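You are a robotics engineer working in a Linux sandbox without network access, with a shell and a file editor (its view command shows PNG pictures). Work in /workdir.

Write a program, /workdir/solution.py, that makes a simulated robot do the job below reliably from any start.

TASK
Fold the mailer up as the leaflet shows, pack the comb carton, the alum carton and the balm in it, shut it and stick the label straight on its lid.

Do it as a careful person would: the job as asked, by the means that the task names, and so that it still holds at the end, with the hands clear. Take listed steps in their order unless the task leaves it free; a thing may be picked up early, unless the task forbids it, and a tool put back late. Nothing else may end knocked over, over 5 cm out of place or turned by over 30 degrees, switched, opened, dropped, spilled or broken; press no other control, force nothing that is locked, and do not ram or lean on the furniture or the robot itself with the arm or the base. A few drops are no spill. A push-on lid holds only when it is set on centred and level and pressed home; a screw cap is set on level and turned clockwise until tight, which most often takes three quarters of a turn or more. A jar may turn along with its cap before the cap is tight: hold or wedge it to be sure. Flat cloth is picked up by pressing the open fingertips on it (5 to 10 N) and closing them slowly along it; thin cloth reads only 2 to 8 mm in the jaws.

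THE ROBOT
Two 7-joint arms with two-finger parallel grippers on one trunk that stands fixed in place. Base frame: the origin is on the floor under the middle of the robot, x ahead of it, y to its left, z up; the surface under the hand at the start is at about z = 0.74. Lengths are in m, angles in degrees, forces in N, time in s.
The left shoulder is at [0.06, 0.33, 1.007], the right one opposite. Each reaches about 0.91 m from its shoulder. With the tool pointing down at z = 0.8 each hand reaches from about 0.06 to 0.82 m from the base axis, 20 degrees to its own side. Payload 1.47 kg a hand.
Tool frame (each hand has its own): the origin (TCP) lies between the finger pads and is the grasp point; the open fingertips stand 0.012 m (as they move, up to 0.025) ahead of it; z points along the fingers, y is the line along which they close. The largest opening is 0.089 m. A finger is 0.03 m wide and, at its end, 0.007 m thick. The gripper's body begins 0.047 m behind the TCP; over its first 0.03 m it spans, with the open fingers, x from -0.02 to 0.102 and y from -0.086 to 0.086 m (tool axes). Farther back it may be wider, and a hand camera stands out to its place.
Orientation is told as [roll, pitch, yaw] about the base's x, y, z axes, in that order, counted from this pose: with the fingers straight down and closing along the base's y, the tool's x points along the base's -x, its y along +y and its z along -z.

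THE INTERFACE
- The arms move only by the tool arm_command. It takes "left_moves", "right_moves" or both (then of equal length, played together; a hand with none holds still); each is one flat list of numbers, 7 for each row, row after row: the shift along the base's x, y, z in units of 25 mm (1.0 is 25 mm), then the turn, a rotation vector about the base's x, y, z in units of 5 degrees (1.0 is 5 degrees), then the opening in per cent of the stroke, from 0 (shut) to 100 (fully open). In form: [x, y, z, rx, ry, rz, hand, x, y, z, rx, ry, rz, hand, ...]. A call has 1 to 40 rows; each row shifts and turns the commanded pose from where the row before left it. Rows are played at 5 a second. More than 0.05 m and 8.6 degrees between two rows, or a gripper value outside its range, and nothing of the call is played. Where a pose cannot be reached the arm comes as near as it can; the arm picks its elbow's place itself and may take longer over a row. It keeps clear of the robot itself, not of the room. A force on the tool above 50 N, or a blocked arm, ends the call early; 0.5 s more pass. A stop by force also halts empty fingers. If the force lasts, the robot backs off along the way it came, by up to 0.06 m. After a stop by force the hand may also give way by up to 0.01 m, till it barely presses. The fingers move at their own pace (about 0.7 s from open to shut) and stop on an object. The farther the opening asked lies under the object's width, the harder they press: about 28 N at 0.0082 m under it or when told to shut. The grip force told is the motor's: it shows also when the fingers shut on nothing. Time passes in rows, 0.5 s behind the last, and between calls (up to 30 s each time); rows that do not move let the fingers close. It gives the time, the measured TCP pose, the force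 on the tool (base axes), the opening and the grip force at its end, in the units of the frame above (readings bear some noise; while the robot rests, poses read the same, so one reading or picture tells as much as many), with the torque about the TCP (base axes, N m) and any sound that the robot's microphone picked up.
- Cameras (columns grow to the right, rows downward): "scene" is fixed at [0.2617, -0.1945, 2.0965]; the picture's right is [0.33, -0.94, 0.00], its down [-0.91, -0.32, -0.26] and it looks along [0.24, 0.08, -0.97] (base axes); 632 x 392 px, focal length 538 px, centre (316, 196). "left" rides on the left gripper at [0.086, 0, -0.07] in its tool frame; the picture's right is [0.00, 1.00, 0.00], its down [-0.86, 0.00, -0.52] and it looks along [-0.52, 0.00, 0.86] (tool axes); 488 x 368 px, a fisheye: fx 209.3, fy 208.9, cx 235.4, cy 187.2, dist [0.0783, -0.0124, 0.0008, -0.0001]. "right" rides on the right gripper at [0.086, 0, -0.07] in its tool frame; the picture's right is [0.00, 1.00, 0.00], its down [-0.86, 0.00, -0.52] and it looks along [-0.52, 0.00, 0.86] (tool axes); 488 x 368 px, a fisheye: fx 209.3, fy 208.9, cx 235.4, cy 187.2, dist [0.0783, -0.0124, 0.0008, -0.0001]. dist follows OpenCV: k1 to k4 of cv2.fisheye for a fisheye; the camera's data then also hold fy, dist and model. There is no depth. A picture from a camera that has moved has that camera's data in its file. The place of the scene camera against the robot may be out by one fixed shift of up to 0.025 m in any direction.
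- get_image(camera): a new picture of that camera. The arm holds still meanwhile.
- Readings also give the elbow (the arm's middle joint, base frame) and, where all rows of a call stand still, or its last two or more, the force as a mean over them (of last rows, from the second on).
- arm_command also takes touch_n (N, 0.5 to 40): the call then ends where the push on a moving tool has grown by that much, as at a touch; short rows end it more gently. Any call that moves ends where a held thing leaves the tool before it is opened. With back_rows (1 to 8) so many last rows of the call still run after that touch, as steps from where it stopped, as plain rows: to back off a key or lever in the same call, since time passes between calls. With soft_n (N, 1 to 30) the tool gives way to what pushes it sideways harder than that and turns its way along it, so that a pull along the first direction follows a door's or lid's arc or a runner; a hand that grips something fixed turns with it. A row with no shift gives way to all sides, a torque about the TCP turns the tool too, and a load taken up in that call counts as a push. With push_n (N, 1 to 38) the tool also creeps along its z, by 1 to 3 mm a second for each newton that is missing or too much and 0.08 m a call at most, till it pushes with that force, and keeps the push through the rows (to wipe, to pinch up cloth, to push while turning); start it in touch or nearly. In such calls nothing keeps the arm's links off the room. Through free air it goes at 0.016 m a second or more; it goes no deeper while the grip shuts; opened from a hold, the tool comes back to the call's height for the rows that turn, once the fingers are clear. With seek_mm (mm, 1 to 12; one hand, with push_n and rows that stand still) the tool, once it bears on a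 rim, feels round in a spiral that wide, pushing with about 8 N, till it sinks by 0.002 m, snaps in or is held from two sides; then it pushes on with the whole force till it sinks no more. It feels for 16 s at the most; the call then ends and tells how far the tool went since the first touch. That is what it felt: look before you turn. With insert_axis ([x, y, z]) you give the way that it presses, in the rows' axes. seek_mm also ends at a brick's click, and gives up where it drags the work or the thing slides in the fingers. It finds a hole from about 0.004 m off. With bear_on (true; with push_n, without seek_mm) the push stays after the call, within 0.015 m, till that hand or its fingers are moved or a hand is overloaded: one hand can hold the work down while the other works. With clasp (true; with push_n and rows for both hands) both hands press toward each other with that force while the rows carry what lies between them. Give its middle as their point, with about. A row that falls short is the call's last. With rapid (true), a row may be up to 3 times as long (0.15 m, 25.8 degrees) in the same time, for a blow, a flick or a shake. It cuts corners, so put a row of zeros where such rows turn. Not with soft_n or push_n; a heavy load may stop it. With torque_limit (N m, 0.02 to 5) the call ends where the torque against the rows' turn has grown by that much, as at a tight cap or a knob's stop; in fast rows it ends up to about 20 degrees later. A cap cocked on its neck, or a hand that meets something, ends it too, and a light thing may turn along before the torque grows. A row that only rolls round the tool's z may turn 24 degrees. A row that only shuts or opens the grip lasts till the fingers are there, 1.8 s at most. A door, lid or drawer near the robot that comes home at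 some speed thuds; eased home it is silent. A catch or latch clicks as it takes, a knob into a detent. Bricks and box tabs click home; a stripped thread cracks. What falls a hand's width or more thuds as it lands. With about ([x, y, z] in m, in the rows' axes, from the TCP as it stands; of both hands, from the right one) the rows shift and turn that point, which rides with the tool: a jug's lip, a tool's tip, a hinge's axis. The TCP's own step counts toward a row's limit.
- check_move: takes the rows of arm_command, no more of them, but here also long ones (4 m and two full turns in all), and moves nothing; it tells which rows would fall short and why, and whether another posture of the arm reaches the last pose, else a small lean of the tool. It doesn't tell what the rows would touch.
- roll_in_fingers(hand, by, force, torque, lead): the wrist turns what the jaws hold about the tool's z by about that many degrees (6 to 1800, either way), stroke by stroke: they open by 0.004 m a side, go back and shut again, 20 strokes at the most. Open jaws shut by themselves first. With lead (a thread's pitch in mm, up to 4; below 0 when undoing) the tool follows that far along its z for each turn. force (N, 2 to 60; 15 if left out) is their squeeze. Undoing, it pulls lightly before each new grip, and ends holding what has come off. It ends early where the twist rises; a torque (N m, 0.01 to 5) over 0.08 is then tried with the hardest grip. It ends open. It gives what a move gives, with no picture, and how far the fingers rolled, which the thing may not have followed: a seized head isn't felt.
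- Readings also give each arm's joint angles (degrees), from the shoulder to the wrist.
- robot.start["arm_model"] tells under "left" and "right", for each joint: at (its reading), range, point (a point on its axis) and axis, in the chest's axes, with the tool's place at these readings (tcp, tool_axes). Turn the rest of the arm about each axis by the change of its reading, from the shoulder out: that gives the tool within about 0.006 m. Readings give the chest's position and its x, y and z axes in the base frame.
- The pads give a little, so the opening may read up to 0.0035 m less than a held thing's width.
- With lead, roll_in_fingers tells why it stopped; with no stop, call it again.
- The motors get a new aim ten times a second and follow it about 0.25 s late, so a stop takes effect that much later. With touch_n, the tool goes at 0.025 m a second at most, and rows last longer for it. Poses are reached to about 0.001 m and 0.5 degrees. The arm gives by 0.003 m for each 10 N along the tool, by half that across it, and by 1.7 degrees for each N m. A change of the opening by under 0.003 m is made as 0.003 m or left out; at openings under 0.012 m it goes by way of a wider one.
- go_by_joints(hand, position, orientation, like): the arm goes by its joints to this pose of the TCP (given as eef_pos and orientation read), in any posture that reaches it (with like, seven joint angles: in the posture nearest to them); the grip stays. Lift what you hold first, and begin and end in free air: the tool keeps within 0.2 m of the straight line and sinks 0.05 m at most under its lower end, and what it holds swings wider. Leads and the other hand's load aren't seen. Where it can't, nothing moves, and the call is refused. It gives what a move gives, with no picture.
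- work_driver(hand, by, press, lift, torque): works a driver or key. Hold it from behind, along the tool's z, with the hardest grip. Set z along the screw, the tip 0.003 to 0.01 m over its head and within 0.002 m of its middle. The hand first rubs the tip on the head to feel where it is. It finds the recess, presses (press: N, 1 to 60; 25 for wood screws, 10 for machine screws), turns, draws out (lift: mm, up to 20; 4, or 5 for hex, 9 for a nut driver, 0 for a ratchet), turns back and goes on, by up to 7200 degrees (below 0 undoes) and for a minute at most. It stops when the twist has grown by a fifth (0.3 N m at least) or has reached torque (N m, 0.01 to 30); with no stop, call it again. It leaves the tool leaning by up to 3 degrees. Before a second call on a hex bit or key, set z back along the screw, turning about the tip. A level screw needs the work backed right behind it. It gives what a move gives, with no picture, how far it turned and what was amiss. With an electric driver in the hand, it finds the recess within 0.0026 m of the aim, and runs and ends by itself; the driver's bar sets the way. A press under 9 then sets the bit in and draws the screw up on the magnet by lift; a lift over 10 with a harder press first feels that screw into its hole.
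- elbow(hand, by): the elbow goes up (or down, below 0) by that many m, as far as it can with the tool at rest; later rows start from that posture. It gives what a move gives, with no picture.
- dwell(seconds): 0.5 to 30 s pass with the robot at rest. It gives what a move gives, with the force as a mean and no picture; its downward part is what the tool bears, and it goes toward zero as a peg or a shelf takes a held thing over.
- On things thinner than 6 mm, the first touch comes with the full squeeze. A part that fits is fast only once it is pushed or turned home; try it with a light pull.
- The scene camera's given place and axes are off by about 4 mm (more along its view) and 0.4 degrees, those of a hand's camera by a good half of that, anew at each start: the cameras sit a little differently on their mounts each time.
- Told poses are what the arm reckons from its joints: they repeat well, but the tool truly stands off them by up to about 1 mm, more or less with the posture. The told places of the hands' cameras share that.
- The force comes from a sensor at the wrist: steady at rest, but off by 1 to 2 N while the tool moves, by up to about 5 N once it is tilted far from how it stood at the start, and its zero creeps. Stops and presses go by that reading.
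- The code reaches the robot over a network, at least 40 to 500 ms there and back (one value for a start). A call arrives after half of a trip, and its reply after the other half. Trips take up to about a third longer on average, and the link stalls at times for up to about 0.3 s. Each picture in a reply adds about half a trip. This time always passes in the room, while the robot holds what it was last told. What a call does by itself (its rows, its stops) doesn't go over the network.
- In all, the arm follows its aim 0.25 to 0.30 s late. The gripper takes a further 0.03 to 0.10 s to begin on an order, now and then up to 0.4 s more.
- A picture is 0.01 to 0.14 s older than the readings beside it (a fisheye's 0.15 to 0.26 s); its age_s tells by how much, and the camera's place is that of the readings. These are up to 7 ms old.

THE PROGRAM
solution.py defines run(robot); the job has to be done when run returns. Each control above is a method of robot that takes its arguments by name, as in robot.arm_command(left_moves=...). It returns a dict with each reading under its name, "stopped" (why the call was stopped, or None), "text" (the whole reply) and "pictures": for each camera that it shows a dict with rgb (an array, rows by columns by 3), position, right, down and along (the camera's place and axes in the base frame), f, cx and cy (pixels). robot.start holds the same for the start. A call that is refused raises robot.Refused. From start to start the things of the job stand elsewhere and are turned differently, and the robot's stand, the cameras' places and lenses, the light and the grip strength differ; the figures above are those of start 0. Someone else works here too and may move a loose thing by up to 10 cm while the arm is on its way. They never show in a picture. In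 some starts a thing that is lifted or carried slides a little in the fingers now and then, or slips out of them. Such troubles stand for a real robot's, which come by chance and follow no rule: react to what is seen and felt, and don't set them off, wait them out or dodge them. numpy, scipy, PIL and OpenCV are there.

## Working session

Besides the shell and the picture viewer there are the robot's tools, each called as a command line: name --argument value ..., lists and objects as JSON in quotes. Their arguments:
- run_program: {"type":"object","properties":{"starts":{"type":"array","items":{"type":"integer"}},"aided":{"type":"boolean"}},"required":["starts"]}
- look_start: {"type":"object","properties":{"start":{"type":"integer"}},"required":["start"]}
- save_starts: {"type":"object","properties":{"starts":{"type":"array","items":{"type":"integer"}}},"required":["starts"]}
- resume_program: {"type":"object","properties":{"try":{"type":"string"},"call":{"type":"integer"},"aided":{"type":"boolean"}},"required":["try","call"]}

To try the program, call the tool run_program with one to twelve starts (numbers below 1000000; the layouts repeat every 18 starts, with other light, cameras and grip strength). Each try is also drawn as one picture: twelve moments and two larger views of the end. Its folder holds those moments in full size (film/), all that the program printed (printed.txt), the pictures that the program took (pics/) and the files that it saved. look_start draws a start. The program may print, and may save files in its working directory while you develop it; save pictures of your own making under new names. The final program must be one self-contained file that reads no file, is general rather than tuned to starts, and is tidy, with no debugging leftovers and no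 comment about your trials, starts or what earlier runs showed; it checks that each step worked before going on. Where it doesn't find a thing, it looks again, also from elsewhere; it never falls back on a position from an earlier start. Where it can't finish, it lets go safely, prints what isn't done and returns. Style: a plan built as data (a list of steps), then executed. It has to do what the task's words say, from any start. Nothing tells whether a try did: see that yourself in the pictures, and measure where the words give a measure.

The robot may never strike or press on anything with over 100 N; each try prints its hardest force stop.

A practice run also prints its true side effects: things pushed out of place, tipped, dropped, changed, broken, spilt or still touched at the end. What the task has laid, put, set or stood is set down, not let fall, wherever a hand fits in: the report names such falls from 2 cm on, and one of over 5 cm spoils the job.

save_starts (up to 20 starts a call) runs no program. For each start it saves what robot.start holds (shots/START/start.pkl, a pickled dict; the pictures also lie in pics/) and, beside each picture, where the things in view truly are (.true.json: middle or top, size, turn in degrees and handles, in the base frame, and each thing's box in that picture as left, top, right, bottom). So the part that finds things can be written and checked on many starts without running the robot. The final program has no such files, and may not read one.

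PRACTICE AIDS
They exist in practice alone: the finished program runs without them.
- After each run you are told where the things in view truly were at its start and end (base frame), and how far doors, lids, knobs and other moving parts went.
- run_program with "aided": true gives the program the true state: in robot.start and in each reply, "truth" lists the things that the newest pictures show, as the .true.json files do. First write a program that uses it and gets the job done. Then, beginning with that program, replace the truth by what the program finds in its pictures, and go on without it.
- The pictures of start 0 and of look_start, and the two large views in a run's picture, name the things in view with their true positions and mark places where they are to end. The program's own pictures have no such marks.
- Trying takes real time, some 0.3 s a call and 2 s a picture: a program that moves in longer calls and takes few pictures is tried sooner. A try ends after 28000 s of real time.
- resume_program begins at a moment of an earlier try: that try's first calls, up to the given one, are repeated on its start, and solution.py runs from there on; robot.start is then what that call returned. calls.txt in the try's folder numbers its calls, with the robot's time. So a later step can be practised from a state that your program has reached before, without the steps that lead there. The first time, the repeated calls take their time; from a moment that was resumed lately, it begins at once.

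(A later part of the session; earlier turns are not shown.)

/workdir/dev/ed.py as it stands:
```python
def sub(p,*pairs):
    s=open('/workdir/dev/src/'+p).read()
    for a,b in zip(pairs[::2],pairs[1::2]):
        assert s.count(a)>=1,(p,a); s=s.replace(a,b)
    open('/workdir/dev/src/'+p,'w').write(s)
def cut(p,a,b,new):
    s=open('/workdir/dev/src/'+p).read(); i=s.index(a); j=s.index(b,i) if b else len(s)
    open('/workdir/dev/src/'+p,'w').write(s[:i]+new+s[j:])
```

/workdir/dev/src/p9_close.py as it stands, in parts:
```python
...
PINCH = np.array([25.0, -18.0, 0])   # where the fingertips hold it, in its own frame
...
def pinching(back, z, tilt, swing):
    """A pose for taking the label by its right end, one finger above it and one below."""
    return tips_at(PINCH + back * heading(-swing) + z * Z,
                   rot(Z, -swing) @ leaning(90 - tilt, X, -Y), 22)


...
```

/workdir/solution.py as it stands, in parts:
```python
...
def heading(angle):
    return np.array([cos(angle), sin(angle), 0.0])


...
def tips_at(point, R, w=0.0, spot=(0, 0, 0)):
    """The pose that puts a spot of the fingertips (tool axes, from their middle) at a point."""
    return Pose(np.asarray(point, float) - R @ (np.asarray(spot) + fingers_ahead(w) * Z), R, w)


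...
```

```bash
cd /workdir/dev && cat > s/e.py <<'EOF'
from ed import *
sub('p9_close.py','''    return tips_at(PINCH + back * heading(-swing) + z * Z,
''','''    past_feeder = min(0, swing / 2)
    return tips_at(PINCH + back * heading(-swing) + (0, past_feeder, z),
''')
EOF
PYTHONPATH=. python s/e.py && ./mk tries=1 && (STEPS=0,7,22,23 SHUT=1 timeout 500 python mock.py 3 2>&1 | cut -c1-330 | tail -30) ; ./mk final; cp ../solution.py old/final_068.py; md5sum ../solution.py
```

```text
#3 calls 124 pics 25 rows 270 stations [305,50] [455,50] [405,75] ; aside alum carton [368,370] ; aside balm [460,346] ; steer -1 -1 to [405,75,270] via [343,100,113] got [405,75,-90] ; label grasp 4 -5 ; END 124 t 54 max err ; wall 23:23 23:23 cpu 25
      lay_label/take_label/play r feeder=1
d056318a4bd1e8bb3b8c3168746a7f81  ../solution.py
```

run_program --starts '[54,55,56,57,58,59,60,61,62,64,65,67]'

```text
start 54: the program ran to its end; ended at 1342 s after 848 calls; force stops 0; side effects: none; picture: runs/068_start54/film.png
truly, at the start (base frame, m): mailer middle [0.483, -0.081, 0.741], turned -95.0 degrees; comb carton middle [0.646, 0.135, 0.748], turned -134.0 degrees; mailer inside top [0.487, -0.081, 0.743], turned -95.0 degrees; alum carton middle [0.547, 0.182, 0.748], turned 24.0 degrees; balm middle [0.675, 0.326, 0.748], turned 46.0 degrees; label middle [0.636, -0.384, 0.815], turned -57.0 degrees; mailer right front ear middle [0.4, -0.172, 0.741], turned to -0.0 degrees (shut 90.0, open 0.0); mailer right outer wall middle [0.473, -0.196, 0.741], turned to -0.0 degrees (shut 90.0, open 0.0); mailer right wall top middle [0.469, -0.232, 0.741], turned to -0.0 degrees (shut 90.0, open 0.0); mailer front wall middle [0.408, -0.074, 0.741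], turned to -0.0 degrees (shut 90.0, open 0.0); mailer right inner wall middle [0.466, -0.267, 0.741], turned to -0.0 degrees (shut 90.0, open 0.0); mailer right back ear middle [0.548, -0.186, 0.741], turned to 0.0 degrees (shut 90.0, open 0.0); mailer back wall middle [0.559, -0.088, 0.741], turned to -0.0 degrees (shut 90.0, open 0.0); mailer left front ear middle [0.418, 0.025, 0.741], turned to -0.0 degrees (shut 90.0, open 0.0); mailer right lid wing middle [0.623, -0.189, 0.741], turned to 0.0 degrees (shut 90.0, open 0.0); mailer left outer wall middle [0.494, 0.035, 0.741], turned to -0.0 degrees (shut 90.0, open 0.0)
truly, at the end (base frame, m): label middle [0.474, -0.02, 0.806], turned -94.0 degrees; mailer left wall top middle [0.478, 0.081, 0.807], turned to 85.3 degrees (shut 90.0, open 0.0); mailer right wall top middle [0.471, -0.079, 0.807], turned to 84.7 degrees (shut 90.0, open 0.0); mailer left outer wall middle [0.479, 0.084, 0.774], turned to 89.6 degrees (shut 90.0, open 0.0); mailer right lid wing middle [0.474, -0.07, 0.782], turned to 94.0 degrees (shut 90.0, open 0.0); mailer right outer wall middle [0.471, -0.083, 0.774], turned to 89.6 degrees (shut 90.0, open 0.0); mailer left inner wall middle [0.478, 0.077, 0.775], turned to 94.1 degrees (shut 90.0, open 0.0); mailer right inner wall middle [0.471, -0.076, 0.775], turned to 94.6 degrees (shut 90.0, open 0.0); mailer lid middle [0.475, 0.001, 0.805], turned to 91.5 degrees (shut 90.0, open 0.0); mailer front wall middle [0.431, 0.003, 0.774], turned to 89.3 degrees (shut 90.0, open 0.0); mailer back wall middle [0.518, -0.001, 0.774], turned to 91.0 degrees (shut 90.0, open 0.0); label feeder middle [0.687, -0.351, 0.777], turned -57.0 degrees
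truly, parts that move: mailer right front ear turns from 90 (shut) to 0 (open) degrees: -0 at the start, -1.1 to 90.1 on the way, 89.3 at the end; mailer right outer wall turns from 90 (shut) to 0 (open) degrees: -0 at the start, -0 to 90.4 on the way, 89.6 at the end; mailer right wall top turns from 90 (shut) to 0 (open) degrees: -0 at the start, -0 to 98.4 on the way, 84.7 at the end; mailer front wall turns from 90 (shut) to 0 (open) degrees: -0 at the start, -0 to 91.2 on the way, 89.3 at the end; mailer right inner wall turns from 90 (shut) to 0 (open) degrees: -0 at the start, -0 to 109.6 on the way, 94.6 at the end; mailer right back ear turns from 90 (shut) to 0 (open) degrees: 0 at the start, -3 to 90.1 on the way, 89.3 at the end; mailer back wall turns from 90 (shut) to 0 (open) degrees: -0 at the start, -0 to 137.9 on the way, 91 at the end; mailer left front ear turns from 90 (shut) to 0 (open) degrees: -0 at the start, -1.1 to 90.1 on the way, 89.3 at the end
Trying to turn the right front ear in: the fingers found nothing to press on.
Trying to pack the balm: the load slipped from the fingers.
The mailer is folded, packed, shut and labelled.

start 55: the program ran to its end; ended at 1233 s after 767 calls; force stops 0; side effects: none; picture: runs/068_start55/film.png
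truly, at the start (base frame, m): mailer middle [0.295, -0.035, 0.741], turned -93.0 degrees; comb carton middle [0.376, 0.337, 0.748], turned 20.0 degrees; mailer inside top [0.299, -0.035, 0.743], turned -93.0 degrees; alum carton middle [0.269, 0.235, 0.748], turned 170.0 degrees; balm middle [0.443, 0.192, 0.748], turned 48.0 degrees; label middle [0.409, -0.372, 0.815], turned -55.0 degrees; mailer right lid wing middle [0.439, -0.137, 0.741], turned to 0.0 degrees (shut 90.0, open 0.0); mailer right back ear middle [0.364, -0.137, 0.741], turned to 0.0 degrees (shut 90.0, open 0.0); label feeder middle [0.459, -0.337, 0.777], turned -55.0 degrees; mailer left lid wing middle [0.449, 0.053, 0.741], turned to 0.0 degrees (shut 90.0, open 0.0); mailer lid middle [0.445, -0.042, 0.741], turned to -0.0 degrees (shut 90.0, open 0.0); mailer back wall middle [0.371, -0.039, 0.741], turned to -0.0 degrees (shut 90.0, open 0.0); mailer tuck flap middle [0.516, -0.046, 0.741], turned to -0.0 degrees (shut 90.0, open 0.0); mailer right outer wall middle [0.289, -0.151, 0.741], turned to -0.0 degrees (shut 90.0, open 0.0); mailer left inner wall middle [0.304, 0.152, 0.741], turned to -0.0 degrees (shut 90.0, open 0.0); mailer right wall top middle [0.288, -0.186, 0.741], turned to -0.0 degrees (shut 90.0, open 0.0)
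truly, at the end (base frame, m): label middle [0.402, 0.0, 0.806], turned -93.0 degrees; mailer right wall top middle [0.399, -0.062, 0.807], turned to 85.8 degrees (shut 90.0, open 0.0); mailer left wall top middle [0.406, 0.099, 0.807], turned to 82.9 degrees (shut 90.0, open 0.0); mailer right outer wall middle [0.399, -0.065, 0.774], turned to 89.6 degrees (shut 90.0, open 0.0); mailer left outer wall middle [0.406, 0.102, 0.774], turned to 89.6 degrees (shut 90.0, open 0.0); mailer right inner wall middle [0.399, -0.058, 0.775], turned to 93.5 degrees (shut 90.0, open 0.0); mailer left inner wall middle [0.406, 0.095, 0.776], turned to 96.4 degrees (shut 90.0, open 0.0); mailer lid middle [0.403, 0.019, 0.805], turned to 91.5 degrees (shut 90.0, open 0.0); label feeder middle [0.459, -0.337, 0.777], turned -55.0 degrees; mailer back wall middle [0.445, 0.017, 0.774], turned to 91.1 degrees (shut 90.0, open 0.0); mailer front wall middle [0.359, 0.02, 0.774], turned to 89.3 degrees (shut 90.0, open 0.0); mailer leaflet middle [0.717, 0.061, 0.873], turned -84.0 degrees
truly, parts that move: mailer right lid wing turns from 90 (shut) to 0 (open) degrees: 0 at the start, -3.4 to 172 on the way, 97.6 at the end; mailer right back ear turns from 90 (shut) to 0 (open) degrees: 0 at the start, -3.2 to 90 on the way, 89.3 at the end; mailer left lid wing turns from 90 (shut) to 0 (open) degrees: 0 at the start, -0.2 to 172 on the way, 101.2 at the end; mailer lid turns from 90 (shut) to 0 (open) degrees: -0 at the start, -7.6 to 91.5 on the way, 91.5 at the end; mailer back wall turns from 90 (shut) to 0 (open) degrees: -0 at the start, -0 to 138.1 on the way, 91.1 at the end; mailer tuck flap turns from 90 (shut) to 0 (open) degrees: -0 at the start, -0.4 to 115 on the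 way, 88.1 at the end; mailer right outer wall turns from 90 (shut) to 0 (open) degrees: -0 at the start, -0.1 to 90.4 on the way, 89.6 at the end; mailer left inner wall turns from 90 (shut) to 0 (open) degrees: -0 at the start, -0 to 109 on the way, 96.4 at the end
The mailer is folded, packed, shut and labelled.

start 56: the program ran to its end; ended at 1204 s after 752 calls; force stops 0; side effects: none; picture: runs/068_start56/film.png
truly, at the start (base frame, m): mailer middle [0.313, 0.186, 0.741], turned -109.0 degrees; comb carton middle [0.529, 0.498, 0.748], turned 80.0 degrees; mailer inside top [0.316, 0.185, 0.743], turned -109.0 degrees; alum carton middle [0.324, 0.444, 0.748], turned -94.0 degrees; balm middle [0.474, 0.33, 0.748], turned -174.0 degrees; label middle [0.391, -0.269, 0.815], turned -78.0 degrees; mailer right lid wing middle [0.423, 0.048, 0.741], turned to 0.0 degrees (shut 90.0, open 0.0); mailer right back ear middle [0.351, 0.069, 0.741], turned to 0.0 degrees (shut 90.0, open 0.0); mailer right outer wall middle [0.275, 0.077, 0.741], turned to -0.0 degrees (shut 90.0, open 0.0); mailer lid middle [0.455, 0.138, 0.741], turned to -0.0 degrees (shut 90.0, open 0.0); mailer right wall top middle [0.263, 0.043, 0.741], turned to -0.0 degrees (shut 90.0, open 0.0); mailer back wall middle [0.385, 0.162, 0.741], turned to -0.0 degrees (shut 90.0, open 0.0); mailer right inner wall middle [0.252, 0.01, 0.741], turned to -0.0 degrees (shut 90.0, open 0.0); mailer tuck flap middle [0.522, 0.115, 0.741], turned to -0.0 degrees (shut 90.0, open 0.0); mailer right front ear middle [0.21, 0.117, 0.741], turned to -0.0 degrees (shut 90.0, open 0.0); mailer left inner wall middle [0.373, 0.363, 0.741], turned to -0.0 degrees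 (shut 90.0, open 0.0)
truly, at the end (base frame, m): label middle [0.416, 0.072, 0.806], turned -90.0 degrees; mailer right wall top middle [0.416, 0.013, 0.807], turned to 85.6 degrees (shut 90.0, open 0.0); mailer left wall top middle [0.417, 0.173, 0.807], turned to 85.2 degrees (shut 90.0, open 0.0); mailer right outer wall middle [0.416, 0.01, 0.774], turned to 89.6 degrees (shut 90.0, open 0.0); mailer left outer wall middle [0.417, 0.177, 0.774], turned to 89.6 degrees (shut 90.0, open 0.0); mailer right inner wall middle [0.416, 0.017, 0.775], turned to 93.8 degrees (shut 90.0, open 0.0); label feeder middle [0.451, -0.256, 0.777], turned -78.0 degrees; mailer lid middle [0.417, 0.093, 0.805], turned to 91.5 degrees (shut 90.0, open 0.0); mailer front wall middle [0.373, 0.093, 0.774], turned to 89.3 degrees (shut 90.0, open 0.0); mailer leaflet middle [0.73, 0.041, 0.873], turned -102.0 degrees
truly, parts that move: mailer right lid wing turns from 90 (shut) to 0 (open) degrees: 0 at the start, -1.5 to 172 on the way, 101.3 at the end; mailer right back ear turns from 90 (shut) to 0 (open) degrees: 0 at the start, -3.3 to 90.1 on the way, 89.3 at the end; mailer right outer wall turns from 90 (shut) to 0 (open) degrees: -0 at the start, -0 to 90.4 on the way, 89.6 at the end; mailer lid turns from 90 (shut) to 0 (open) degrees: -0 at the start, -7.8 to 91.5 on the way, 91.5 at the end; mailer right wall top turns from 90 (shut) to 0 (open) degrees: -0 at the start, -0 to 99.5 on the way, 85.6 at the end; mailer back wall turns from 90 (shut) to 0 (open) degrees: -0 at the start, -0 to 138.2 on the way, 91.1 at the end; mailer right inner wall turns from 90 (shut) to 0 (open) degrees: -0 at the start, -0 to 109.1 on the way, 93.8 at the end; mailer tuck flap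 turns from 90 (shut) to 0 (open) degrees: -0 at the start, -0 to 115 on the way, 88.1 at the end
The mailer is folded, packed, shut and labelled.

start 57: the program ran to its end; ended at 1256 s after 808 calls; force stops 0; side effects: none; picture: runs/068_start57/film.png
truly, at the start (base frame, m): mailer middle [0.441, 0.086, 0.741], turned 113.0 degrees; comb carton middle [0.573, 0.385, 0.748], turned 21.0 degrees; mailer inside top [0.438, 0.084, 0.743], turned 113.0 degrees; alum carton middle [0.269, 0.343, 0.748], turned 99.0 degrees; balm middle [0.262, 0.252, 0.748], turned 41.0 degrees; label middle [0.348, -0.236, 0.815], turned -127.0 degrees; mailer left outer wall middle [0.487, -0.021, 0.741], turned to -0.0 degrees (shut 90.0, open 0.0); mailer left wall top middle [0.501, -0.054, 0.741], turned to -0.0 degrees (shut 90.0, open 0.0); mailer left back ear middle [0.411, -0.034, 0.741], turned to 0.0 degrees (shut 90.0, open 0.0); mailer left inner wall middle [0.514, -0.086, 0.741], turned to -0.0 degrees (shut 90.0, open 0.0); mailer left front ear middle [0.548, 0.024, 0.741], turned to -0.0 degrees (shut 90.0, open 0.0); mailer left lid wing middle [0.341, -0.06, 0.741], turned to 0.0 degrees (shut 90.0, open 0.0); mailer back wall middle [0.371, 0.056, 0.741], turned to -0.0 degrees (shut 90.0, open 0.0); mailer front wall middle [0.511, 0.115, 0.741], turned to -0.0 degrees (shut 90.0, open 0.0); mailer lid middle [0.303, 0.027, 0.741], turned to -0.0 degrees (shut 90.0, open 0.0); mailer leaflet middle [0.747, 0.024, 0.873], turned -103.0 degrees
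truly, at the end (base frame, m): label middle [0.418, 0.066, 0.806], turned -89.0 degrees; mailer right wall top middle [0.417, 0.005, 0.807], turned to 83.7 degrees (shut 90.0, open 0.0); mailer left wall top middle [0.418, 0.166, 0.807], turned to 84.9 degrees (shut 90.0, open 0.0); mailer right lid wing middle [0.42, 0.015, 0.781], turned to 93.3 degrees (shut 90.0, open 0.0); mailer right outer wall middle [0.417, 0.002, 0.774], turned to 89.6 degrees (shut 90.0, open 0.0); mailer left outer wall middle [0.418, 0.169, 0.774], turned to 89.6 degrees (shut 90.0, open 0.0); mailer right inner wall middle [0.417, 0.009, 0.776], turned to 95.6 degrees (shut 90.0, open 0.0); mailer lid middle [0.418, 0.085, 0.805], turned to 91.5 degrees (shut 90.0, open 0.0); label feeder middle [0.397, -0.273, 0.777], turned -127.0 degrees; mailer front wall middle [0.374, 0.086, 0.774], turned to 89.3 degrees (shut 90.0, open 0.0); mailer leaflet middle [0.747, 0.024, 0.873], turned -103.0 degrees
truly, parts that move: mailer left outer wall turns from 90 (shut) to 0 (open) degrees: -0 at the start, -0.1 to 90.4 on the way, 89.6 at the end; mailer left wall top turns from 90 (shut) to 0 (open) degrees: -0 at the start, -0.9 to 98.7 on the way, 84.9 at the end; mailer left back ear turns from 90 (shut) to 0 (open) degrees: 0 at the start, -3.3 to 90 on the way, 89.3 at the end; mailer left inner wall turns from 90 (shut) to 0 (open) degrees: -0 at the start, -0 to 109.6 on the way, 94.5 at the end; mailer left front ear turns from 90 (shut) to 0 (open) degrees: -0 at the start, -1 to 90.1 on the way, 89.3 at the end; mailer left lid wing turns from 90 (shut) to 0 (open) degrees: 0 at the start, -0.1 to 172 on the way, 101.3 at the end; mailer back wall turns from 90 (shut) to 0 (open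) degrees: -0 at the start, -0 to 138.3 on the way, 91.1 at the end; mailer front wall turns from 90 (shut) to 0 (open) degrees: -0 at the start, -0 to 91.2 on the way, 89.3 at the end
Trying to start the back wall's crease: the back wall stayed flat.
The mailer is folded, packed, shut and labelled.

start 58: the program ran to its end; ended at 1249 s after 832 calls; force stops 1, the hardest at 50 N; side effects: none; picture: runs/068_start58/film.png
truly, at the start (base frame, m): mailer middle [0.455, 0.027, 0.741], turned 172.0 degrees; comb carton middle [0.41, 0.239, 0.748], turned 85.0 degrees; mailer inside top [0.454, 0.023, 0.743], turned 172.0 degrees; alum carton middle [0.527, 0.183, 0.748], turned -76.0 degrees; balm middle [0.337, 0.201, 0.748], turned 48.0 degrees; label middle [0.482, -0.306, 0.815], turned -127.0 degrees; mailer lid middle [0.434, -0.122, 0.741], turned to -0.0 degrees (shut 90.0, open 0.0); mailer back wall middle [0.444, -0.048, 0.741], turned to -0.0 degrees (shut 90.0, open 0.0); mailer tuck flap middle [0.424, -0.192, 0.741], turned to -0.0 degrees (shut 90.0, open 0.0); mailer left lid wing middle [0.529, -0.133, 0.741], turned to 0.0 degrees (shut 90.0, open 0.0); mailer right lid wing middle [0.34, -0.107, 0.741], turned to 0.0 degrees (shut 90.0, open 0.0); mailer left back ear middle [0.542, -0.06, 0.741], turned to 0.0 degrees (shut 90.0, open 0.0); mailer right back ear middle [0.347, -0.033, 0.741], turned to 0.0 degrees (shut 90.0, open 0.0); mailer left outer wall middle [0.57, 0.011, 0.741], turned to -0.0 degrees (shut 90.0, open 0.0); mailer right outer wall middle [0.34, 0.043, 0.741], turned to -0.0 degrees (shut 90.0, open 0.0); label feeder middle [0.531, -0.342, 0.777], turned -127.0 degrees
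truly, at the end (base frame, m): label middle [0.486, -0.066, 0.806], turned -69.0 degrees; mailer left wall top middle [0.45, 0.028, 0.807], turned to 86.2 degrees (shut 90.0, open 0.0); mailer right wall top middle [0.51, -0.121, 0.807], turned to 85.1 degrees (shut 90.0, open 0.0); mailer left lid wing middle [0.456, 0.02, 0.781], turned to 93.9 degrees (shut 90.0, open 0.0); mailer left outer wall middle [0.448, 0.031, 0.774], turned to 89.6 degrees (shut 90.0, open 0.0); label feeder middle [0.531, -0.342, 0.777], turned -127.0 degrees; mailer right outer wall middle [0.512, -0.124, 0.774], turned to 89.6 degrees (shut 90.0, open 0.0); mailer right inner wall middle [0.509, -0.117, 0.775], turned to 94.2 degrees (shut 90.0, open 0.0); mailer lid middle [0.48, -0.046, 0.805], turned to 91.5 degrees (shut 90.0, open 0.0); mailer front wall middle [0.439, -0.063, 0.774], turned to 89.2 degrees (shut 90.0, open 0.0); mailer back wall middle [0.52, -0.03, 0.774], turned to 91.2 degrees (shut 90.0, open 0.0); mailer leaflet middle [0.84, -0.082, 0.873], turned -89.0 degrees
truly, parts that move: mailer lid turns from 90 (shut) to 0 (open) degrees: -0 at the start, -6.9 to 91.5 on the way, 91.5 at the end; mailer back wall turns from 90 (shut) to 0 (open) degrees: -0 at the start, -0 to 137.7 on the way, 91.2 at the end; mailer tuck flap turns from 90 (shut) to 0 (open) degrees: -0 at the start, -0.8 to 115 on the way, 88.1 at the end; mailer left lid wing turns from 90 (shut) to 0 (open) degrees: 0 at the start, -4.2 to 172 on the way, 93.9 at the end; mailer right lid wing turns from 90 (shut) to 0 (open) degrees: 0 at the start, 0 to 172 on the way, 101.1 at the end; mailer left back ear turns from 90 (shut) to 0 (open) degrees: 0 at the start, -2.7 to 90.2 on the way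, 89.3 at the end; mailer right back ear turns from 90 (shut) to 0 (open) degrees: 0 at the start, -2.7 to 90 on the way, 89.3 at the end; mailer left outer wall turns from 90 (shut) to 0 (open) degrees: -0 at the start, -0.1 to 90.4 on the way, 89.6 at the end
Trying to start the front wall's crease: stopped in row 12 (left hand): the force on the tool passed its limit at 50 N (the readings are from after the stop); the commanded pose is now the measured one.
Trying to turn the left back ear in: the ear sprang back.
The mailer is folded, packed, shut and labelled.

start 59: the program ran to its end; ended at 1248 s after 795 calls; force stops 0; side effects: none; picture: runs/068_start59/film.png
truly, at the start (base frame, m): mailer middle [0.469, 0.035, 0.741], turned 113.0 degrees; comb carton middle [0.416, 0.347, 0.748], turned 124.0 degrees; mailer inside top [0.465, 0.033, 0.743], turned 113.0 degrees; alum carton middle [0.305, 0.282, 0.748], turned 130.0 degrees; balm middle [0.281, 0.175, 0.748], turned -12.0 degrees; label middle [0.317, -0.242, 0.815], turned -68.0 degrees; mailer right inner wall middle [0.396, 0.207, 0.741], turned to -0.0 degrees (shut 90.0, open 0.0); label feeder middle [0.374, -0.219, 0.777], turned -68.0 degrees; mailer left lid wing middle [0.37, -0.111, 0.741], turned to 0.0 degrees (shut 90.0, open 0.0); mailer left back ear middle [0.44, -0.085, 0.741], turned to 0.0 degrees (shut 90.0, open 0.0); mailer lid middle [0.331, -0.024, 0.741], turned to -0.0 degrees (shut 90.0, open 0.0); mailer back wall middle [0.399, 0.005, 0.741], turned to -0.0 degrees (shut 90.0, open 0.0); mailer right wall top middle [0.409, 0.175, 0.741], turned to -0.0 degrees (shut 90.0, open 0.0); mailer tuck flap middle [0.266, -0.052, 0.741],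 turned to -0.0 degrees (shut 90.0, open 0.0); mailer left outer wall middle [0.515, -0.072, 0.741], turned to -0.0 degrees (shut 90.0, open 0.0); mailer right outer wall middle [0.423, 0.142, 0.741], turned to -0.0 degrees (shut 90.0, open 0.0)
truly, at the end (base frame, m): label middle [0.505, 0.095, 0.806], turned -91.0 degrees; mailer right wall top middle [0.504, 0.035, 0.807], turned to 87.6 degrees (shut 90.0, open 0.0); mailer left wall top middle [0.506, 0.195, 0.807], turned to 84.3 degrees (shut 90.0, open 0.0); mailer right outer wall middle [0.504, 0.031, 0.774], turned to 89.6 degrees (shut 90.0, open 0.0); mailer left outer wall middle [0.506, 0.198, 0.774], turned to 89.6 degrees (shut 90.0, open 0.0); mailer right inner wall middle [0.504, 0.039, 0.775], turned to 91.8 degrees (shut 90.0, open 0.0); mailer lid middle [0.506, 0.115, 0.805], turned to 91.5 degrees (shut 90.0, open 0.0); label feeder middle [0.374, -0.219, 0.777], turned -68.0 degrees; mailer front wall middle [0.461, 0.116, 0.774], turned to 89.4 degrees (shut 90.0, open 0.0); mailer leaflet middle [0.799, 0.136, 0.873], turned -88.0 degrees
truly, parts that move: mailer right inner wall turns from 90 (shut) to 0 (open) degrees: -0 at the start, -0 to 109.3 on the way, 91.8 at the end; mailer left lid wing turns from 90 (shut) to 0 (open) degrees: 0 at the start, -3.4 to 172 on the way, 97.6 at the end; mailer left back ear turns from 90 (shut) to 0 (open) degrees: 0 at the start, -2.9 to 90 on the way, 89.3 at the end; mailer lid turns from 90 (shut) to 0 (open) degrees: -0 at the start, -8 to 91.5 on the way, 91.5 at the end; mailer back wall turns from 90 (shut) to 0 (open) degrees: -0 at the start, -0 to 137.8 on the way, 91 at the end; mailer right wall top turns from 90 (shut)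 to 0 (open) degrees: -0 at the start, -0 to 99.7 on the way, 87.6 at the end; mailer tuck flap turns from 90 (shut) to 0 (open) degrees: -0 at the start, -0.4 to 115.3 on the way, 88.1 at the end; mailer left outer wall turns from 90 (shut) to 0 (open) degrees: -0 at the start, -0.1 to 90.4 on the way, 89.6 at the end
The mailer is folded, packed, shut and labelled.

start 60: the program ran to its end; ended at 980 s after 609 calls; force stops 0; side effects: none; picture: runs/068_start60/film.png
truly, at the start (base frame, m): mailer middle [0.312, -0.038, 0.741], turned -110.0 degrees; comb carton middle [0.552, 0.299, 0.748], turned -99.0 degrees; mailer inside top [0.315, -0.04, 0.743], turned -110.0 degrees; alum carton middle [0.346, 0.379, 0.748], turned -59.0 degrees; balm middle [0.348, 0.264, 0.748], turned -23.0 degrees; label middle [0.284, -0.361, 0.815], turned -81.0 degrees; mailer lid middle [0.453, -0.089, 0.741], turned to -0.0 degrees (shut 90.0, open 0.0); mailer tuck flap middle [0.519, -0.113, 0.741], turned to -0.0 degrees (shut 90.0, open 0.0); mailer back wall middle [0.383, -0.064, 0.741], turned to -0.0 degrees (shut 90.0, open 0.0); mailer right lid wing middle [0.419, -0.179, 0.741], turned to 0.0 degrees (shut 90.0, open 0.0); mailer left lid wing middle [0.484, 0.001, 0.741], turned to 0.0 degrees (shut 90.0, open 0.0); mailer right back ear middle [0.348, -0.156, 0.741], turned to 0.0 degrees (shut 90.0, open 0.0); mailer left back ear middle [0.415, 0.029, 0.741], turned to 0.0 degrees (shut 90.0, open 0.0); mailer right outer wall middle [0.272, -0.147, 0.741], turned to -0.0 degrees (shut 90.0, open 0.0); mailer left outer wall middle [0.351, 0.071, 0.741], turned to -0.0 degrees (shut 90.0, open 0.0); mailer left inner wall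 middle [0.375, 0.137, 0.741], turned to -0.0 degrees (shut 90.0, open 0.0)
truly, at the end (base frame, m): mailer middle [0.417, 0.006, 0.741], turned -90.0 degrees; comb carton middle [0.404, 0.005, 0.751], turned -92.0 degrees; mailer inside top [0.421, 0.006, 0.743], turned -90.0 degrees; alum carton middle [0.403, 0.116, 0.748], turned 0.0 degrees; balm middle [0.348, 0.264, 0.748], turned -23.0 degrees; label middle [0.284, -0.361, 0.815], turned -81.0 degrees; mailer right lid wing middle [0.462, -0.09, 0.847], turned to 0.4 degrees (shut 90.0, open 0.0); mailer left lid wing middle [0.463, 0.101, 0.847], turned to 0.5 degrees (shut 90.0, open 0.0); mailer tuck flap middle [0.464, 0.005, 0.919], turned to 0.7 degrees (shut 90.0, open 0.0); mailer right wall top middle [0.416, -0.075, 0.807], turned to 84.8 degrees (shut 90.0, open 0.0); mailer left wall top middle [0.417, 0.086, 0.807], turned to 86.2 degrees (shut 90.0, open 0.0); mailer lid middle [0.462, 0.005, 0.848], turned to -1.2 degrees (shut 90.0, open 0.0); mailer right outer wall middle [0.416, -0.078, 0.774], turned to 89.6 degrees (shut 90.0, open 0.0); mailer right inner wall middle [0.416, -0.071, 0.775], turned to 94.6 degrees (shut 90.0, open 0.0); mailer left outer wall middle [0.417, 0.089, 0.774], turned to 89.6 degrees (shut 90.0, open 0.0); mailer left inner wall middle [0.417, 0.082, 0.775], turned to 93.2 degrees (shut 90.0, open 0.0)
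truly, parts that move: mailer lid turns from 90 (shut) to 0 (open) degrees: -0 at the start, -6.8 to 12.9 on the way, -1.2 at the end; mailer tuck flap turns from 90 (shut) to 0 (open) degrees: -0 at the start, -0 to 1.4 on the way, 0.7 at the end; mailer back wall turns from 90 (shut) to 0 (open) degrees: -0 at the start, -0 to 138.1 on the way, 89.4 at the end; mailer right lid wing turns from 90 (shut) to 0 (open) degrees: 0 at the start, -0.4 to 3.7 on the way, 0.4 at the end; mailer left lid wing turns from 90 (shut) to 0 (open) degrees: 0 at the start, 0 to 0.7 on the way, 0.5 at the end; mailer right back ear turns from 90 (shut) to 0 (open) degrees: 0 at the start, -3.2 to 90 on the way, 89.3 at the end; mailer left back ear turns from 90 (shut) to 0 (open) degrees: 0 at the start, -3.2 to 90 on the way, 89.3 at the end; mailer right outer wall turns from 90 (shut) to 0 (open) degrees: -0 at the start, -0 to 90.4 on the way, 89.6 at the end
Trying to pack the alum carton: the load slipped from the fingers.
Trying to pack the alum carton: there is no room for the fingers beside the alum carton.
Trying to pack the alum carton: there is no room for the fingers beside the alum carton.
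Trying to pack the alum carton: there is no room for the fingers beside the alum carton.
Not done: pack the alum carton; pack the balm; crease the tuck flap; turn the left wing in; turn the right wing in; shut the lid; lay the label on the lid; press the label down.

start 61: the program ran to its end; ended at 1194 s after 826 calls; force stops 0; side effects: none; picture: runs/068_start61/film.png
truly, at the start (base frame, m): mailer middle [0.399, -0.021, 0.741], turned -120.0 degrees; comb carton middle [0.628, 0.251, 0.748], turned 45.0 degrees; mailer inside top [0.402, -0.023, 0.743], turned -120.0 degrees; alum carton middle [0.356, 0.33, 0.748], turned 1.0 degrees; balm middle [0.336, 0.213, 0.748], turned -115.0 degrees; label middle [0.398, -0.358, 0.815], turned -97.0 degrees; mailer right back ear middle [0.413, -0.144, 0.741], turned to 0.0 degrees (shut 90.0, open 0.0); mailer left inner wall middle [0.493, 0.14, 0.741], turned to -0.0 degrees (shut 90.0, open 0.0); mailer right lid wing middle [0.479, -0.179, 0.741], turned to 0.0 degrees (shut 90.0, open 0.0); mailer back wall middle [0.465, -0.06, 0.741], turned to -0.0 degrees (shut 90.0, open 0.0); mailer right outer wall middle [0.34, -0.121, 0.741], turned to -0.0 degrees (shut 90.0, open 0.0); mailer lid middle [0.529, -0.097, 0.741], turned to -0.0 degrees (shut 90.0, open 0.0); mailer left wall top middle [0.476, 0.11, 0.741], turned to -0.0 degrees (shut 90.0, open 0.0); mailer right wall top middle [0.322, -0.152, 0.741], turned to -0.0 degrees (shut 90.0, open 0.0); mailer right inner wall middle [0.304, -0.182, 0.741], turned to -0.0 degrees (shut 90.0, open 0.0); mailer tuck flap middle [0.59, -0.133, 0.741], turned to -0.0 degrees (shut 90.0, open 0.0)
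truly, at the end (base frame, m): label middle [0.47, -0.025, 0.806], turned -92.0 degrees; mailer right wall top middle [0.468, -0.084, 0.807], turned to 83.3 degrees (shut 90.0, open 0.0); mailer left wall top middle [0.472, 0.076, 0.807], turned to 81.3 degrees (shut 90.0, open 0.0); mailer right outer wall middle [0.468, -0.087, 0.774], turned to 89.6 degrees (shut 90.0, open 0.0); mailer left outer wall middle [0.472, 0.08, 0.774], turned to 89.6 degrees (shut 90.0, open 0.0); mailer right inner wall middle [0.468, -0.08, 0.776], turned to 96.1 degrees (shut 90.0, open 0.0); mailer left inner wall middle [0.472, 0.073, 0.776], turned to 98.0 degrees (shut 90.0, open 0.0); mailer lid middle [0.47, -0.004, 0.805], turned to 91.5 degrees (shut 90.0, open 0.0); label feeder middle [0.459, -0.366, 0.777], turned -97.0 degrees; mailer front wall middle [0.426, -0.003, 0.774], turned to 89.3 degrees (shut 90.0, open 0.0); mailer leaflet middle [0.777, -0.16, 0.873], turned -84.0 degrees
truly, parts that move: mailer right back ear turns from 90 (shut) to 0 (open) degrees: 0 at the start, -3 to 90 on the way, 89.3 at the end; mailer left inner wall turns from 90 (shut) to 0 (open) degrees: -0 at the start, -0 to 109.7 on the way, 98 at the end; mailer right lid wing turns from 90 (shut) to 0 (open) degrees: 0 at the start, -0.8 to 172 on the way, 101 at the end; mailer back wall turns from 90 (shut) to 0 (open) degrees: -0 at the start, -0 to 137.9 on the way, 91.1 at the end; mailer right outer wall turns from 90 (shut) to 0 (open) degrees: -0 at the start, -0 to 90.4 on the way, 89.6 at the end; mailer lid turns from 90 (shut) to 0 (open) degrees: -0 at the start, -7.6 to 91.5 on the way, 91.5 at the end; mailer left wall top turns from 90 (shut) to 0 (open) degrees: -0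 at the start, -0.9 to 98.6 on the way, 81.3 at the end; mailer right wall top turns from 90 (shut) to 0 (open) degrees: -0 at the start, -0 to 98.7 on the way, 83.3 at the end
Trying to roll and lock the left side: the side wall did not roll together.
The mailer is folded, packed, shut and labelled.

start 62: the program ran to its end; ended at 1464 s after 785 calls; force stops 1, the hardest at 50 N; side effects: none; picture: runs/068_start62/film.png
truly, at the start (base frame, m): mailer middle [0.319, 0.104, 0.741], turned -110.0 degrees; comb carton middle [0.58, 0.261, 0.748], turned -121.0 degrees; mailer inside top [0.323, 0.102, 0.743], turned -110.0 degrees; alum carton middle [0.398, 0.35, 0.748], turned 32.0 degrees; balm middle [0.326, 0.436, 0.748], turned -137.0 degrees; label middle [0.326, -0.299, 0.815], turned -97.0 degrees; mailer right lid wing middle [0.428, -0.036, 0.741], turned to 0.0 degrees (shut 90.0, open 0.0); mailer lid middle [0.461, 0.053, 0.741], turned to -0.0 degrees (shut 90.0, open 0.0); mailer tuck flap middle [0.528, 0.03, 0.741], turned to -0.0 degrees (shut 90.0, open 0.0); mailer right back ear middle [0.356, -0.014, 0.741], turned to 0.0 degrees (shut 90.0, open 0.0); mailer back wall middle [0.391, 0.078, 0.741], turned to -0.0 degrees (shut 90.0, open 0.0); mailer left lid wing middle [0.492, 0.144, 0.741], turned to 0.0 degrees (shut 90.0, open 0.0); mailer leaflet middle [0.724, -0.038, 0.873], turned -106.0 degrees; mailer right outer wall middle [0.281, -0.006, 0.741], turned to -0.0 degrees (shut 90.0, open 0.0); mailer left back ear middle [0.422, 0.172, 0.741], turned to 0.0 degrees (shut 90.0, open 0.0); mailer right wall top middle [0.269, -0.039, 0.741], turned to -0.0 degrees (shut 90.0, open 0.0)
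truly, at the end (base frame, m): mailer middle [0.41, 0.054, 0.741], turned -93.0 degrees; label middle [0.408, 0.032, 0.806], turned -94.0 degrees; mailer right wall top middle [0.406, -0.026, 0.807], turned to 88.1 degrees (shut 90.0, open 0.0); mailer left wall top middle [0.415, 0.134, 0.807], turned to 85.6 degrees (shut 90.0, open 0.0); mailer right outer wall middle [0.405, -0.03, 0.774], turned to 89.6 degrees (shut 90.0, open 0.0); mailer left outer wall middle [0.415, 0.137, 0.774], turned to 89.6 degrees (shut 90.0, open 0.0); mailer left inner wall middle [0.415, 0.13, 0.775], turned to 93.7 degrees (shut 90.0, open 0.0); mailer lid middle [0.411, 0.054, 0.805], turned to 91.5 degrees (shut 90.0, open 0.0); label feeder middle [0.386, -0.307, 0.777], turned -97.0 degrees; mailer front wall middle [0.367, 0.056, 0.774], turned to 89.3 degrees (shut 90.0, open 0.0); mailer back wall middle [0.453, 0.051, 0.774], turned to 91.0 degrees (shut 90.0, open 0.0); mailer leaflet middle [0.724, -0.038, 0.873], turned -106.0 degrees
truly, parts that move: mailer right lid wing turns from 90 (shut) to 0 (open) degrees: 0 at the start, -0.1 to 172 on the way, 95.4 at the end; mailer lid turns from 90 (shut) to 0 (open) degrees: -0 at the start, -8.1 to 91.5 on the way, 91.5 at the end; mailer tuck flap turns from 90 (shut) to 0 (open) degrees: -0 at the start, -0 to 115.2 on the way, 88.1 at the end; mailer right back ear turns from 90 (shut) to 0 (open) degrees: 0 at the start, -3.1 to 90.1 on the way, 89.3 at the end; mailer back wall turns from 90 (shut) to 0 (open) degrees: -0 at the start, -0.1 to 137.9 on the way, 91 at the end; mailer left lid wing turns from 90 (shut) to 0 (open) degrees: 0 at the start, -3.1 to 172 on the way, 99.2 at the end; mailer right outer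 wall turns from 90 (shut) to 0 (open) degrees: -0 at the start, -0 to 90.4 on the way, 89.6 at the end; mailer left back ear turns from 90 (shut) to 0 (open) degrees: 0 at the start, -3 to 90 on the way, 89.3 at the end
Trying to pack the balm: stopped in row 1 (left hand): the force on the tool passed its limit at 50 N (the readings are from after the stop); the commanded pose is now the measured one.
The mailer is folded, packed, shut and labelled.

start 64: the program ran to its end; ended at 1100 s after 744 calls; force stops 0; side effects: none; picture: runs/068_start64/film.png
truly, at the start (base frame, m): mailer middle [0.411, 0.05, 0.741], turned -124.0 degrees; comb carton middle [0.536, 0.317, 0.748], turned 127.0 degrees; mailer inside top [0.414, 0.048, 0.743], turned -124.0 degrees; alum carton middle [0.423, 0.285, 0.748], turned 172.0 degrees; balm middle [0.515, 0.425, 0.748], turned -69.0 degrees; label middle [0.437, -0.317, 0.815], turned -96.0 degrees; mailer right outer wall middle [0.345, -0.046, 0.741], turned to -0.0 degrees (shut 90.0, open 0.0); mailer right back ear middle [0.416, -0.073, 0.741], turned to 0.0 degrees (shut 90.0, open 0.0); mailer right wall top middle [0.325, -0.075, 0.741], turned to -0.0 degrees (shut 90.0, open 0.0); mailer back wall middle [0.474, 0.007, 0.741], turned to -0.0 degrees (shut 90.0, open 0.0); mailer right front ear middle [0.294, 0.01, 0.741], turned to -0.0 degrees (shut 90.0, open 0.0); mailer right inner wall middle [0.305, -0.104, 0.741], turned to -0.0 degrees (shut 90.0, open 0.0); mailer right lid wing middle [0.48, -0.112, 0.741], turned to 0.0 degrees (shut 90.0, open 0.0); mailer front wall middle [0.348, 0.093, 0.741], turned to 0.0 degrees (shut 90.0, open 0.0); mailer lid middle [0.535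, -0.034, 0.741], turned to -0.0 degrees (shut 90.0, open 0.0); mailer left back ear middle [0.527, 0.09, 0.741], turned to 0.0 degrees (shut 90.0, open 0.0)
truly, at the end (base frame, m): mailer middle [0.471, 0.012, 0.741], turned -91.0 degrees; label middle [0.468, -0.007, 0.806], turned -92.0 degrees; mailer right wall top middle [0.469, -0.068, 0.807], turned to 83.9 degrees (shut 90.0, open 0.0); mailer left wall top middle [0.472, 0.092, 0.807], turned to 82.7 degrees (shut 90.0, open 0.0); mailer right outer wall middle [0.469, -0.072, 0.774], turned to 89.6 degrees (shut 90.0, open 0.0); mailer left outer wall middle [0.472, 0.095, 0.774], turned to 89.6 degrees (shut 90.0, open 0.0); mailer right inner wall middle [0.469, -0.064, 0.776], turned to 95.4 degrees (shut 90.0, open 0.0); label feeder middle [0.498, -0.323, 0.777], turned -96.0 degrees; mailer lid middle [0.471, 0.012, 0.805], turned to 91.5 degrees (shut 90.0, open 0.0); mailer front wall middle [0.427, 0.013, 0.774], turned to 89.3 degrees (shut 90.0, open 0.0); mailer back wall middle [0.513, 0.011, 0.774], turned to 91.1 degrees (shut 90.0, open 0.0); mailer leaflet middle [0.767, 0.094, 0.873], turned -84.0 degrees
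truly, parts that move: mailer right outer wall turns from 90 (shut) to 0 (open) degrees: -0 at the start, -0 to 90.4 on the way, 89.6 at the end; mailer right back ear turns from 90 (shut) to 0 (open) degrees: 0 at the start, -3.5 to 90 on the way, 89.3 at the end; mailer right wall top turns from 90 (shut) to 0 (open) degrees: -0 at the start, -0 to 99.7 on the way, 83.9 at the end; mailer back wall turns from 90 (shut) to 0 (open) degrees: -0 at the start, -0 to 138.4 on the way, 91.1 at the end; mailer right front ear turns from 90 (shut) to 0 (open) degrees: -0 at the start, -1.1 to 90.1 on the way, 89.3 at the end; mailer right inner wall turns from 90 (shut) to 0 (open) degrees: -0 at the start, -0 to 109.8 on the way, 95.4 at the end; mailer right lid wing turns from 90 (shut) to 0 (open) degrees: 0 at the start, -0.1 to 172 on the way, 101.1 at the end; mailer front wall turns from 90 (shut) to 0 (open) degrees: 0 at the start, 0 to 91.2 on the way, 89.3 at the end
The mailer is folded, packed, shut and labelled.

start 65: the program ran to its end; ended at 1226 s after 787 calls; force stops 0; side effects: none; picture: runs/068_start65/film.png
truly, at the start (base frame, m): mailer middle [0.451, 0.084, 0.741], turned -123.0 degrees; comb carton middle [0.668, 0.305, 0.748], turned -42.0 degrees; mailer inside top [0.454, 0.082, 0.743], turned -123.0 degrees; alum carton middle [0.35, 0.235, 0.748], turned -125.0 degrees; balm middle [0.452, 0.289, 0.748], turned 87.0 degrees; label middle [0.548, -0.282, 0.815], turned -63.0 degrees; mailer right back ear middle [0.459, -0.039, 0.741], turned to 0.0 degrees (shut 90.0, open 0.0); mailer right lid wing middle [0.524, -0.077, 0.741], turned to 0.0 degrees (shut 90.0, open 0.0); mailer right outer wall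 middle [0.387, -0.013, 0.741], turned to -0.0 degrees (shut 90.0, open 0.0); mailer right wall top middle [0.368, -0.043, 0.741], turned to -0.0 degrees (shut 90.0, open 0.0); mailer back wall middle [0.514, 0.043, 0.741], turned to -0.0 degrees (shut 90.0, open 0.0); mailer right inner wall middle [0.349, -0.072, 0.741], turned to -0.0 degrees (shut 90.0, open 0.0); mailer lid middle [0.577, 0.002, 0.741], turned to -0.0 degrees (shut 90.0, open 0.0); mailer right front ear middle [0.335, 0.042, 0.741], turned to -0.0 degrees (shut 90.0, open 0.0); mailer tuck flap middle [0.636, -0.036, 0.741], turned to -0.0 degrees (shut 90.0, open 0.0); mailer front wall middle [0.387, 0.125, 0.741], turned to -0.0 degrees (shut 90.0, open 0.0)
truly, at the end (base frame, m): label middle [0.464, 0.026, 0.806], turned -91.0 degrees; mailer right wall top middle [0.462, -0.033, 0.807], turned to 88.5 degrees (shut 90.0, open 0.0); mailer left wall top middle [0.466, 0.128, 0.807], turned to 84.5 degrees (shut 90.0, open 0.0); mailer right outer wall middle [0.462, -0.036, 0.774], turned to 89.6 degrees (shut 90.0, open 0.0); mailer left outer wall middle [0.466, 0.131, 0.774], turned to 89.6 degrees (shut 90.0, open 0.0); mailer right inner wall middle [0.462, -0.029, 0.775], turned to 90.9 degrees (shut 90.0, open 0.0); mailer left inner wall middle [0.466, 0.124, 0.776], turned to 94.9 degrees (shut 90.0, open 0.0); mailer lid middle [0.464, 0.048, 0.805], turned to 91.5 degrees (shut 90.0, open 0.0); label feeder middle [0.602, -0.254, 0.777], turned -63.0 degrees; mailer front wall middle [0.42, 0.049, 0.774], turned to 89.3 degrees (shut 90.0, open 0.0); mailer back wall middle [0.507, 0.047, 0.774], turned to 91.1 degrees (shut 90.0, open 0.0)
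truly, parts that move: mailer right back ear turns from 90 (shut) to 0 (open) degrees: 0 at the start, -3.4 to 90 on the way, 89.3 at the end; mailer right lid wing turns from 90 (shut) to 0 (open) degrees: 0 at the start, -1.4 to 172 on the way, 101.2 at the end; mailer right outer wall turns from 90 (shut) to 0 (open) degrees: -0 at the start, -0 to 90.4 on the way, 89.6 at the end; mailer right wall top turns from 90 (shut) to 0 (open) degrees: -0 at the start, -0 to 99.8 on the way, 88.5 at the end; mailer back wall turns from 90 (shut) to 0 (open) degrees: -0 at the start, -0 to 138.2 on the way, 91.1 at the end; mailer right inner wall turns from 90 (shut) to 0 (open) degrees: -0 at the start, -0.1 to 110.1 on the way, 90.9 at the end; mailer lid turns from 90 (shut) to 0 (open) degrees: -0 at the start, -8 to 91.5 on the way, 91.5 at the end; mailer right front ear turns from 90 (shut) to 0 (open) degrees: -0 at the start, -1.1 to 90.1 on the way, 89.3 at the end
The mailer is folded, packed, shut and labelled.

start 67: the program ran to its end; ended at 922 s after 640 calls; force stops 0; side effects: none; picture: runs/068_start67/film.png
truly, at the start (base frame, m): mailer middle [0.323, -0.003, 0.741], turned -81.0 degrees; comb carton middle [0.577, 0.231, 0.748], turned 171.0 degrees; mailer inside top [0.327, -0.002, 0.743], turned -81.0 degrees; alum carton middle [0.445, 0.254, 0.748], turned 113.0 degrees; balm middle [0.414, 0.345, 0.748], turned -167.0 degrees; label middle [0.398, -0.394, 0.815], turned -54.0 degrees; mailer right back ear middle [0.411, -0.089, 0.741], turned to 0.0 degrees (shut 90.0, open 0.0); mailer right outer wall middle [0.34, -0.118, 0.741], turned to -0.0 degrees (shut 90.0, open 0.0); mailer right wall top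 middle [0.346, -0.153, 0.741], turned to -0.0 degrees (shut 90.0, open 0.0); mailer back wall middle [0.399, 0.008, 0.741], turned to -0.0 degrees (shut 90.0, open 0.0); mailer right lid wing middle [0.485, -0.075, 0.741], turned to 0.0 degrees (shut 90.0, open 0.0); mailer right inner wall middle [0.351, -0.188, 0.741], turned to -0.0 degrees (shut 90.0, open 0.0); mailer right front ear middle [0.264, -0.111, 0.741], turned to -0.0 degrees (shut 90.0, open 0.0); mailer lid middle [0.472, 0.019, 0.741], turned to -0.0 degrees (shut 90.0, open 0.0); mailer front wall middle [0.248, -0.014, 0.741], turned to -0.0 degrees (shut 90.0, open 0.0); mailer left inner wall middle [0.296, 0.182, 0.741], turned to -0.0 degrees (shut 90.0, open 0.0)
truly, at the end (base frame, m): mailer middle [0.464, 0.013, 0.741], turned -89.0 degrees; comb carton middle [0.631, 0.292, 0.748], turned -174.0 degrees; mailer inside top [0.468, 0.013, 0.743], turned -89.0 degrees; alum carton middle [0.489, 0.285, 0.748], turned 112.0 degrees; balm middle [0.414, 0.345, 0.748], turned -167.0 degrees; label middle [0.398, -0.394, 0.815], turned -54.0 degrees; mailer left lid wing middle [0.559, 0.11, 0.833], turned to 1.0 degrees (shut 90.0, open 0.0); mailer left wall top middle [0.462, 0.094, 0.807], turned to 90.2 degrees (shut 90.0, open 0.0); mailer right lid wing middle [0.562, -0.08, 0.833], turned to 0.9 degrees (shut 90.0, open 0.0); mailer right inner wall middle [0.466, -0.163, 0.77], turned to -0.3 degrees (shut 90.0, open 0.0); mailer left outer wall middle [0.462, 0.097, 0.774], turned to 89.6 degrees (shut 90.0, open 0.0); mailer right front ear middle [0.44, -0.069, 0.772], turned to 83.2 degrees (shut 90.0, open 0.0); mailer left inner wall middle [0.462, 0.09, 0.775], turned to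 89.1 degrees (shut 90.0, open 0.0); mailer left back ear middle [0.505, 0.094, 0.778], turned to 89.1 degrees (shut 90.0, open 0.0); mailer right back ear middle [0.508, -0.07, 0.777], turned to 76.0 degrees (shut 90.0, open 0.0); mailer right wall top middle [0.466, -0.137, 0.747], turned to 39.4 degrees (shut 90.0, open 0.0)
truly, parts that move: mailer right back ear turns from 90 (shut) to 0 (open) degrees: 0 at the start, -3.3 to 77.4 on the way, 76 at the end; mailer right outer wall turns from 90 (shut) to 0 (open) degrees: -0 at the start, -0 to 13.6 on the way, 2.7 at the end; mailer right wall top turns from 90 (shut) to 0 (open) degrees: -0 at the start, -0.1 to 70.4 on the way, 39.4 at the end; mailer back wall turns from 90 (shut) to 0 (open) degrees: -0 at the start, -0 to 138.3 on the way, 59.4 at the end; mailer right lid wing turns from 90 (shut) to 0 (open) degrees: 0 at the start, -0.1 to 3.6 on the way, 0.9 at the end; mailer right inner wall turns from 90 (shut) to 0 (open) degrees: -0 at the start, -0.6 to 11.2 on the way, -0.3 at the end; mailer right front ear turns from 90 (shut) to 0 (open) degrees: -0 at the start, -1 to 90.7 on the way, 83.2 at the end; mailer lid turns from 90 (shut) to 0 (open) degrees: -0 at the start, -0.9 to 12.9 on the way, -0.3 at the end
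Trying to lay the mailer square to the robot: the fingers missed the comb carton.
Trying to lay the mailer square to the robot: the load slipped from the fingers.
Trying to roll and lock the left side: the side wall did not roll together.
Trying to roll and lock the right side: the side wall did not roll together.
Trying to roll and lock the right side: the side wall did not roll together.
Trying to roll and lock the right side: the side wall did not roll together.
Trying to roll and lock the right side: the side wall did not roll together.
Not done: roll and lock the right side; stand the back wall upright; pack the comb carton; pack the alum carton; pack the balm; crease the tuck flap; turn the left wing in; turn the right wing in; shut the lid; lay the label on the lid; press the label down.
```

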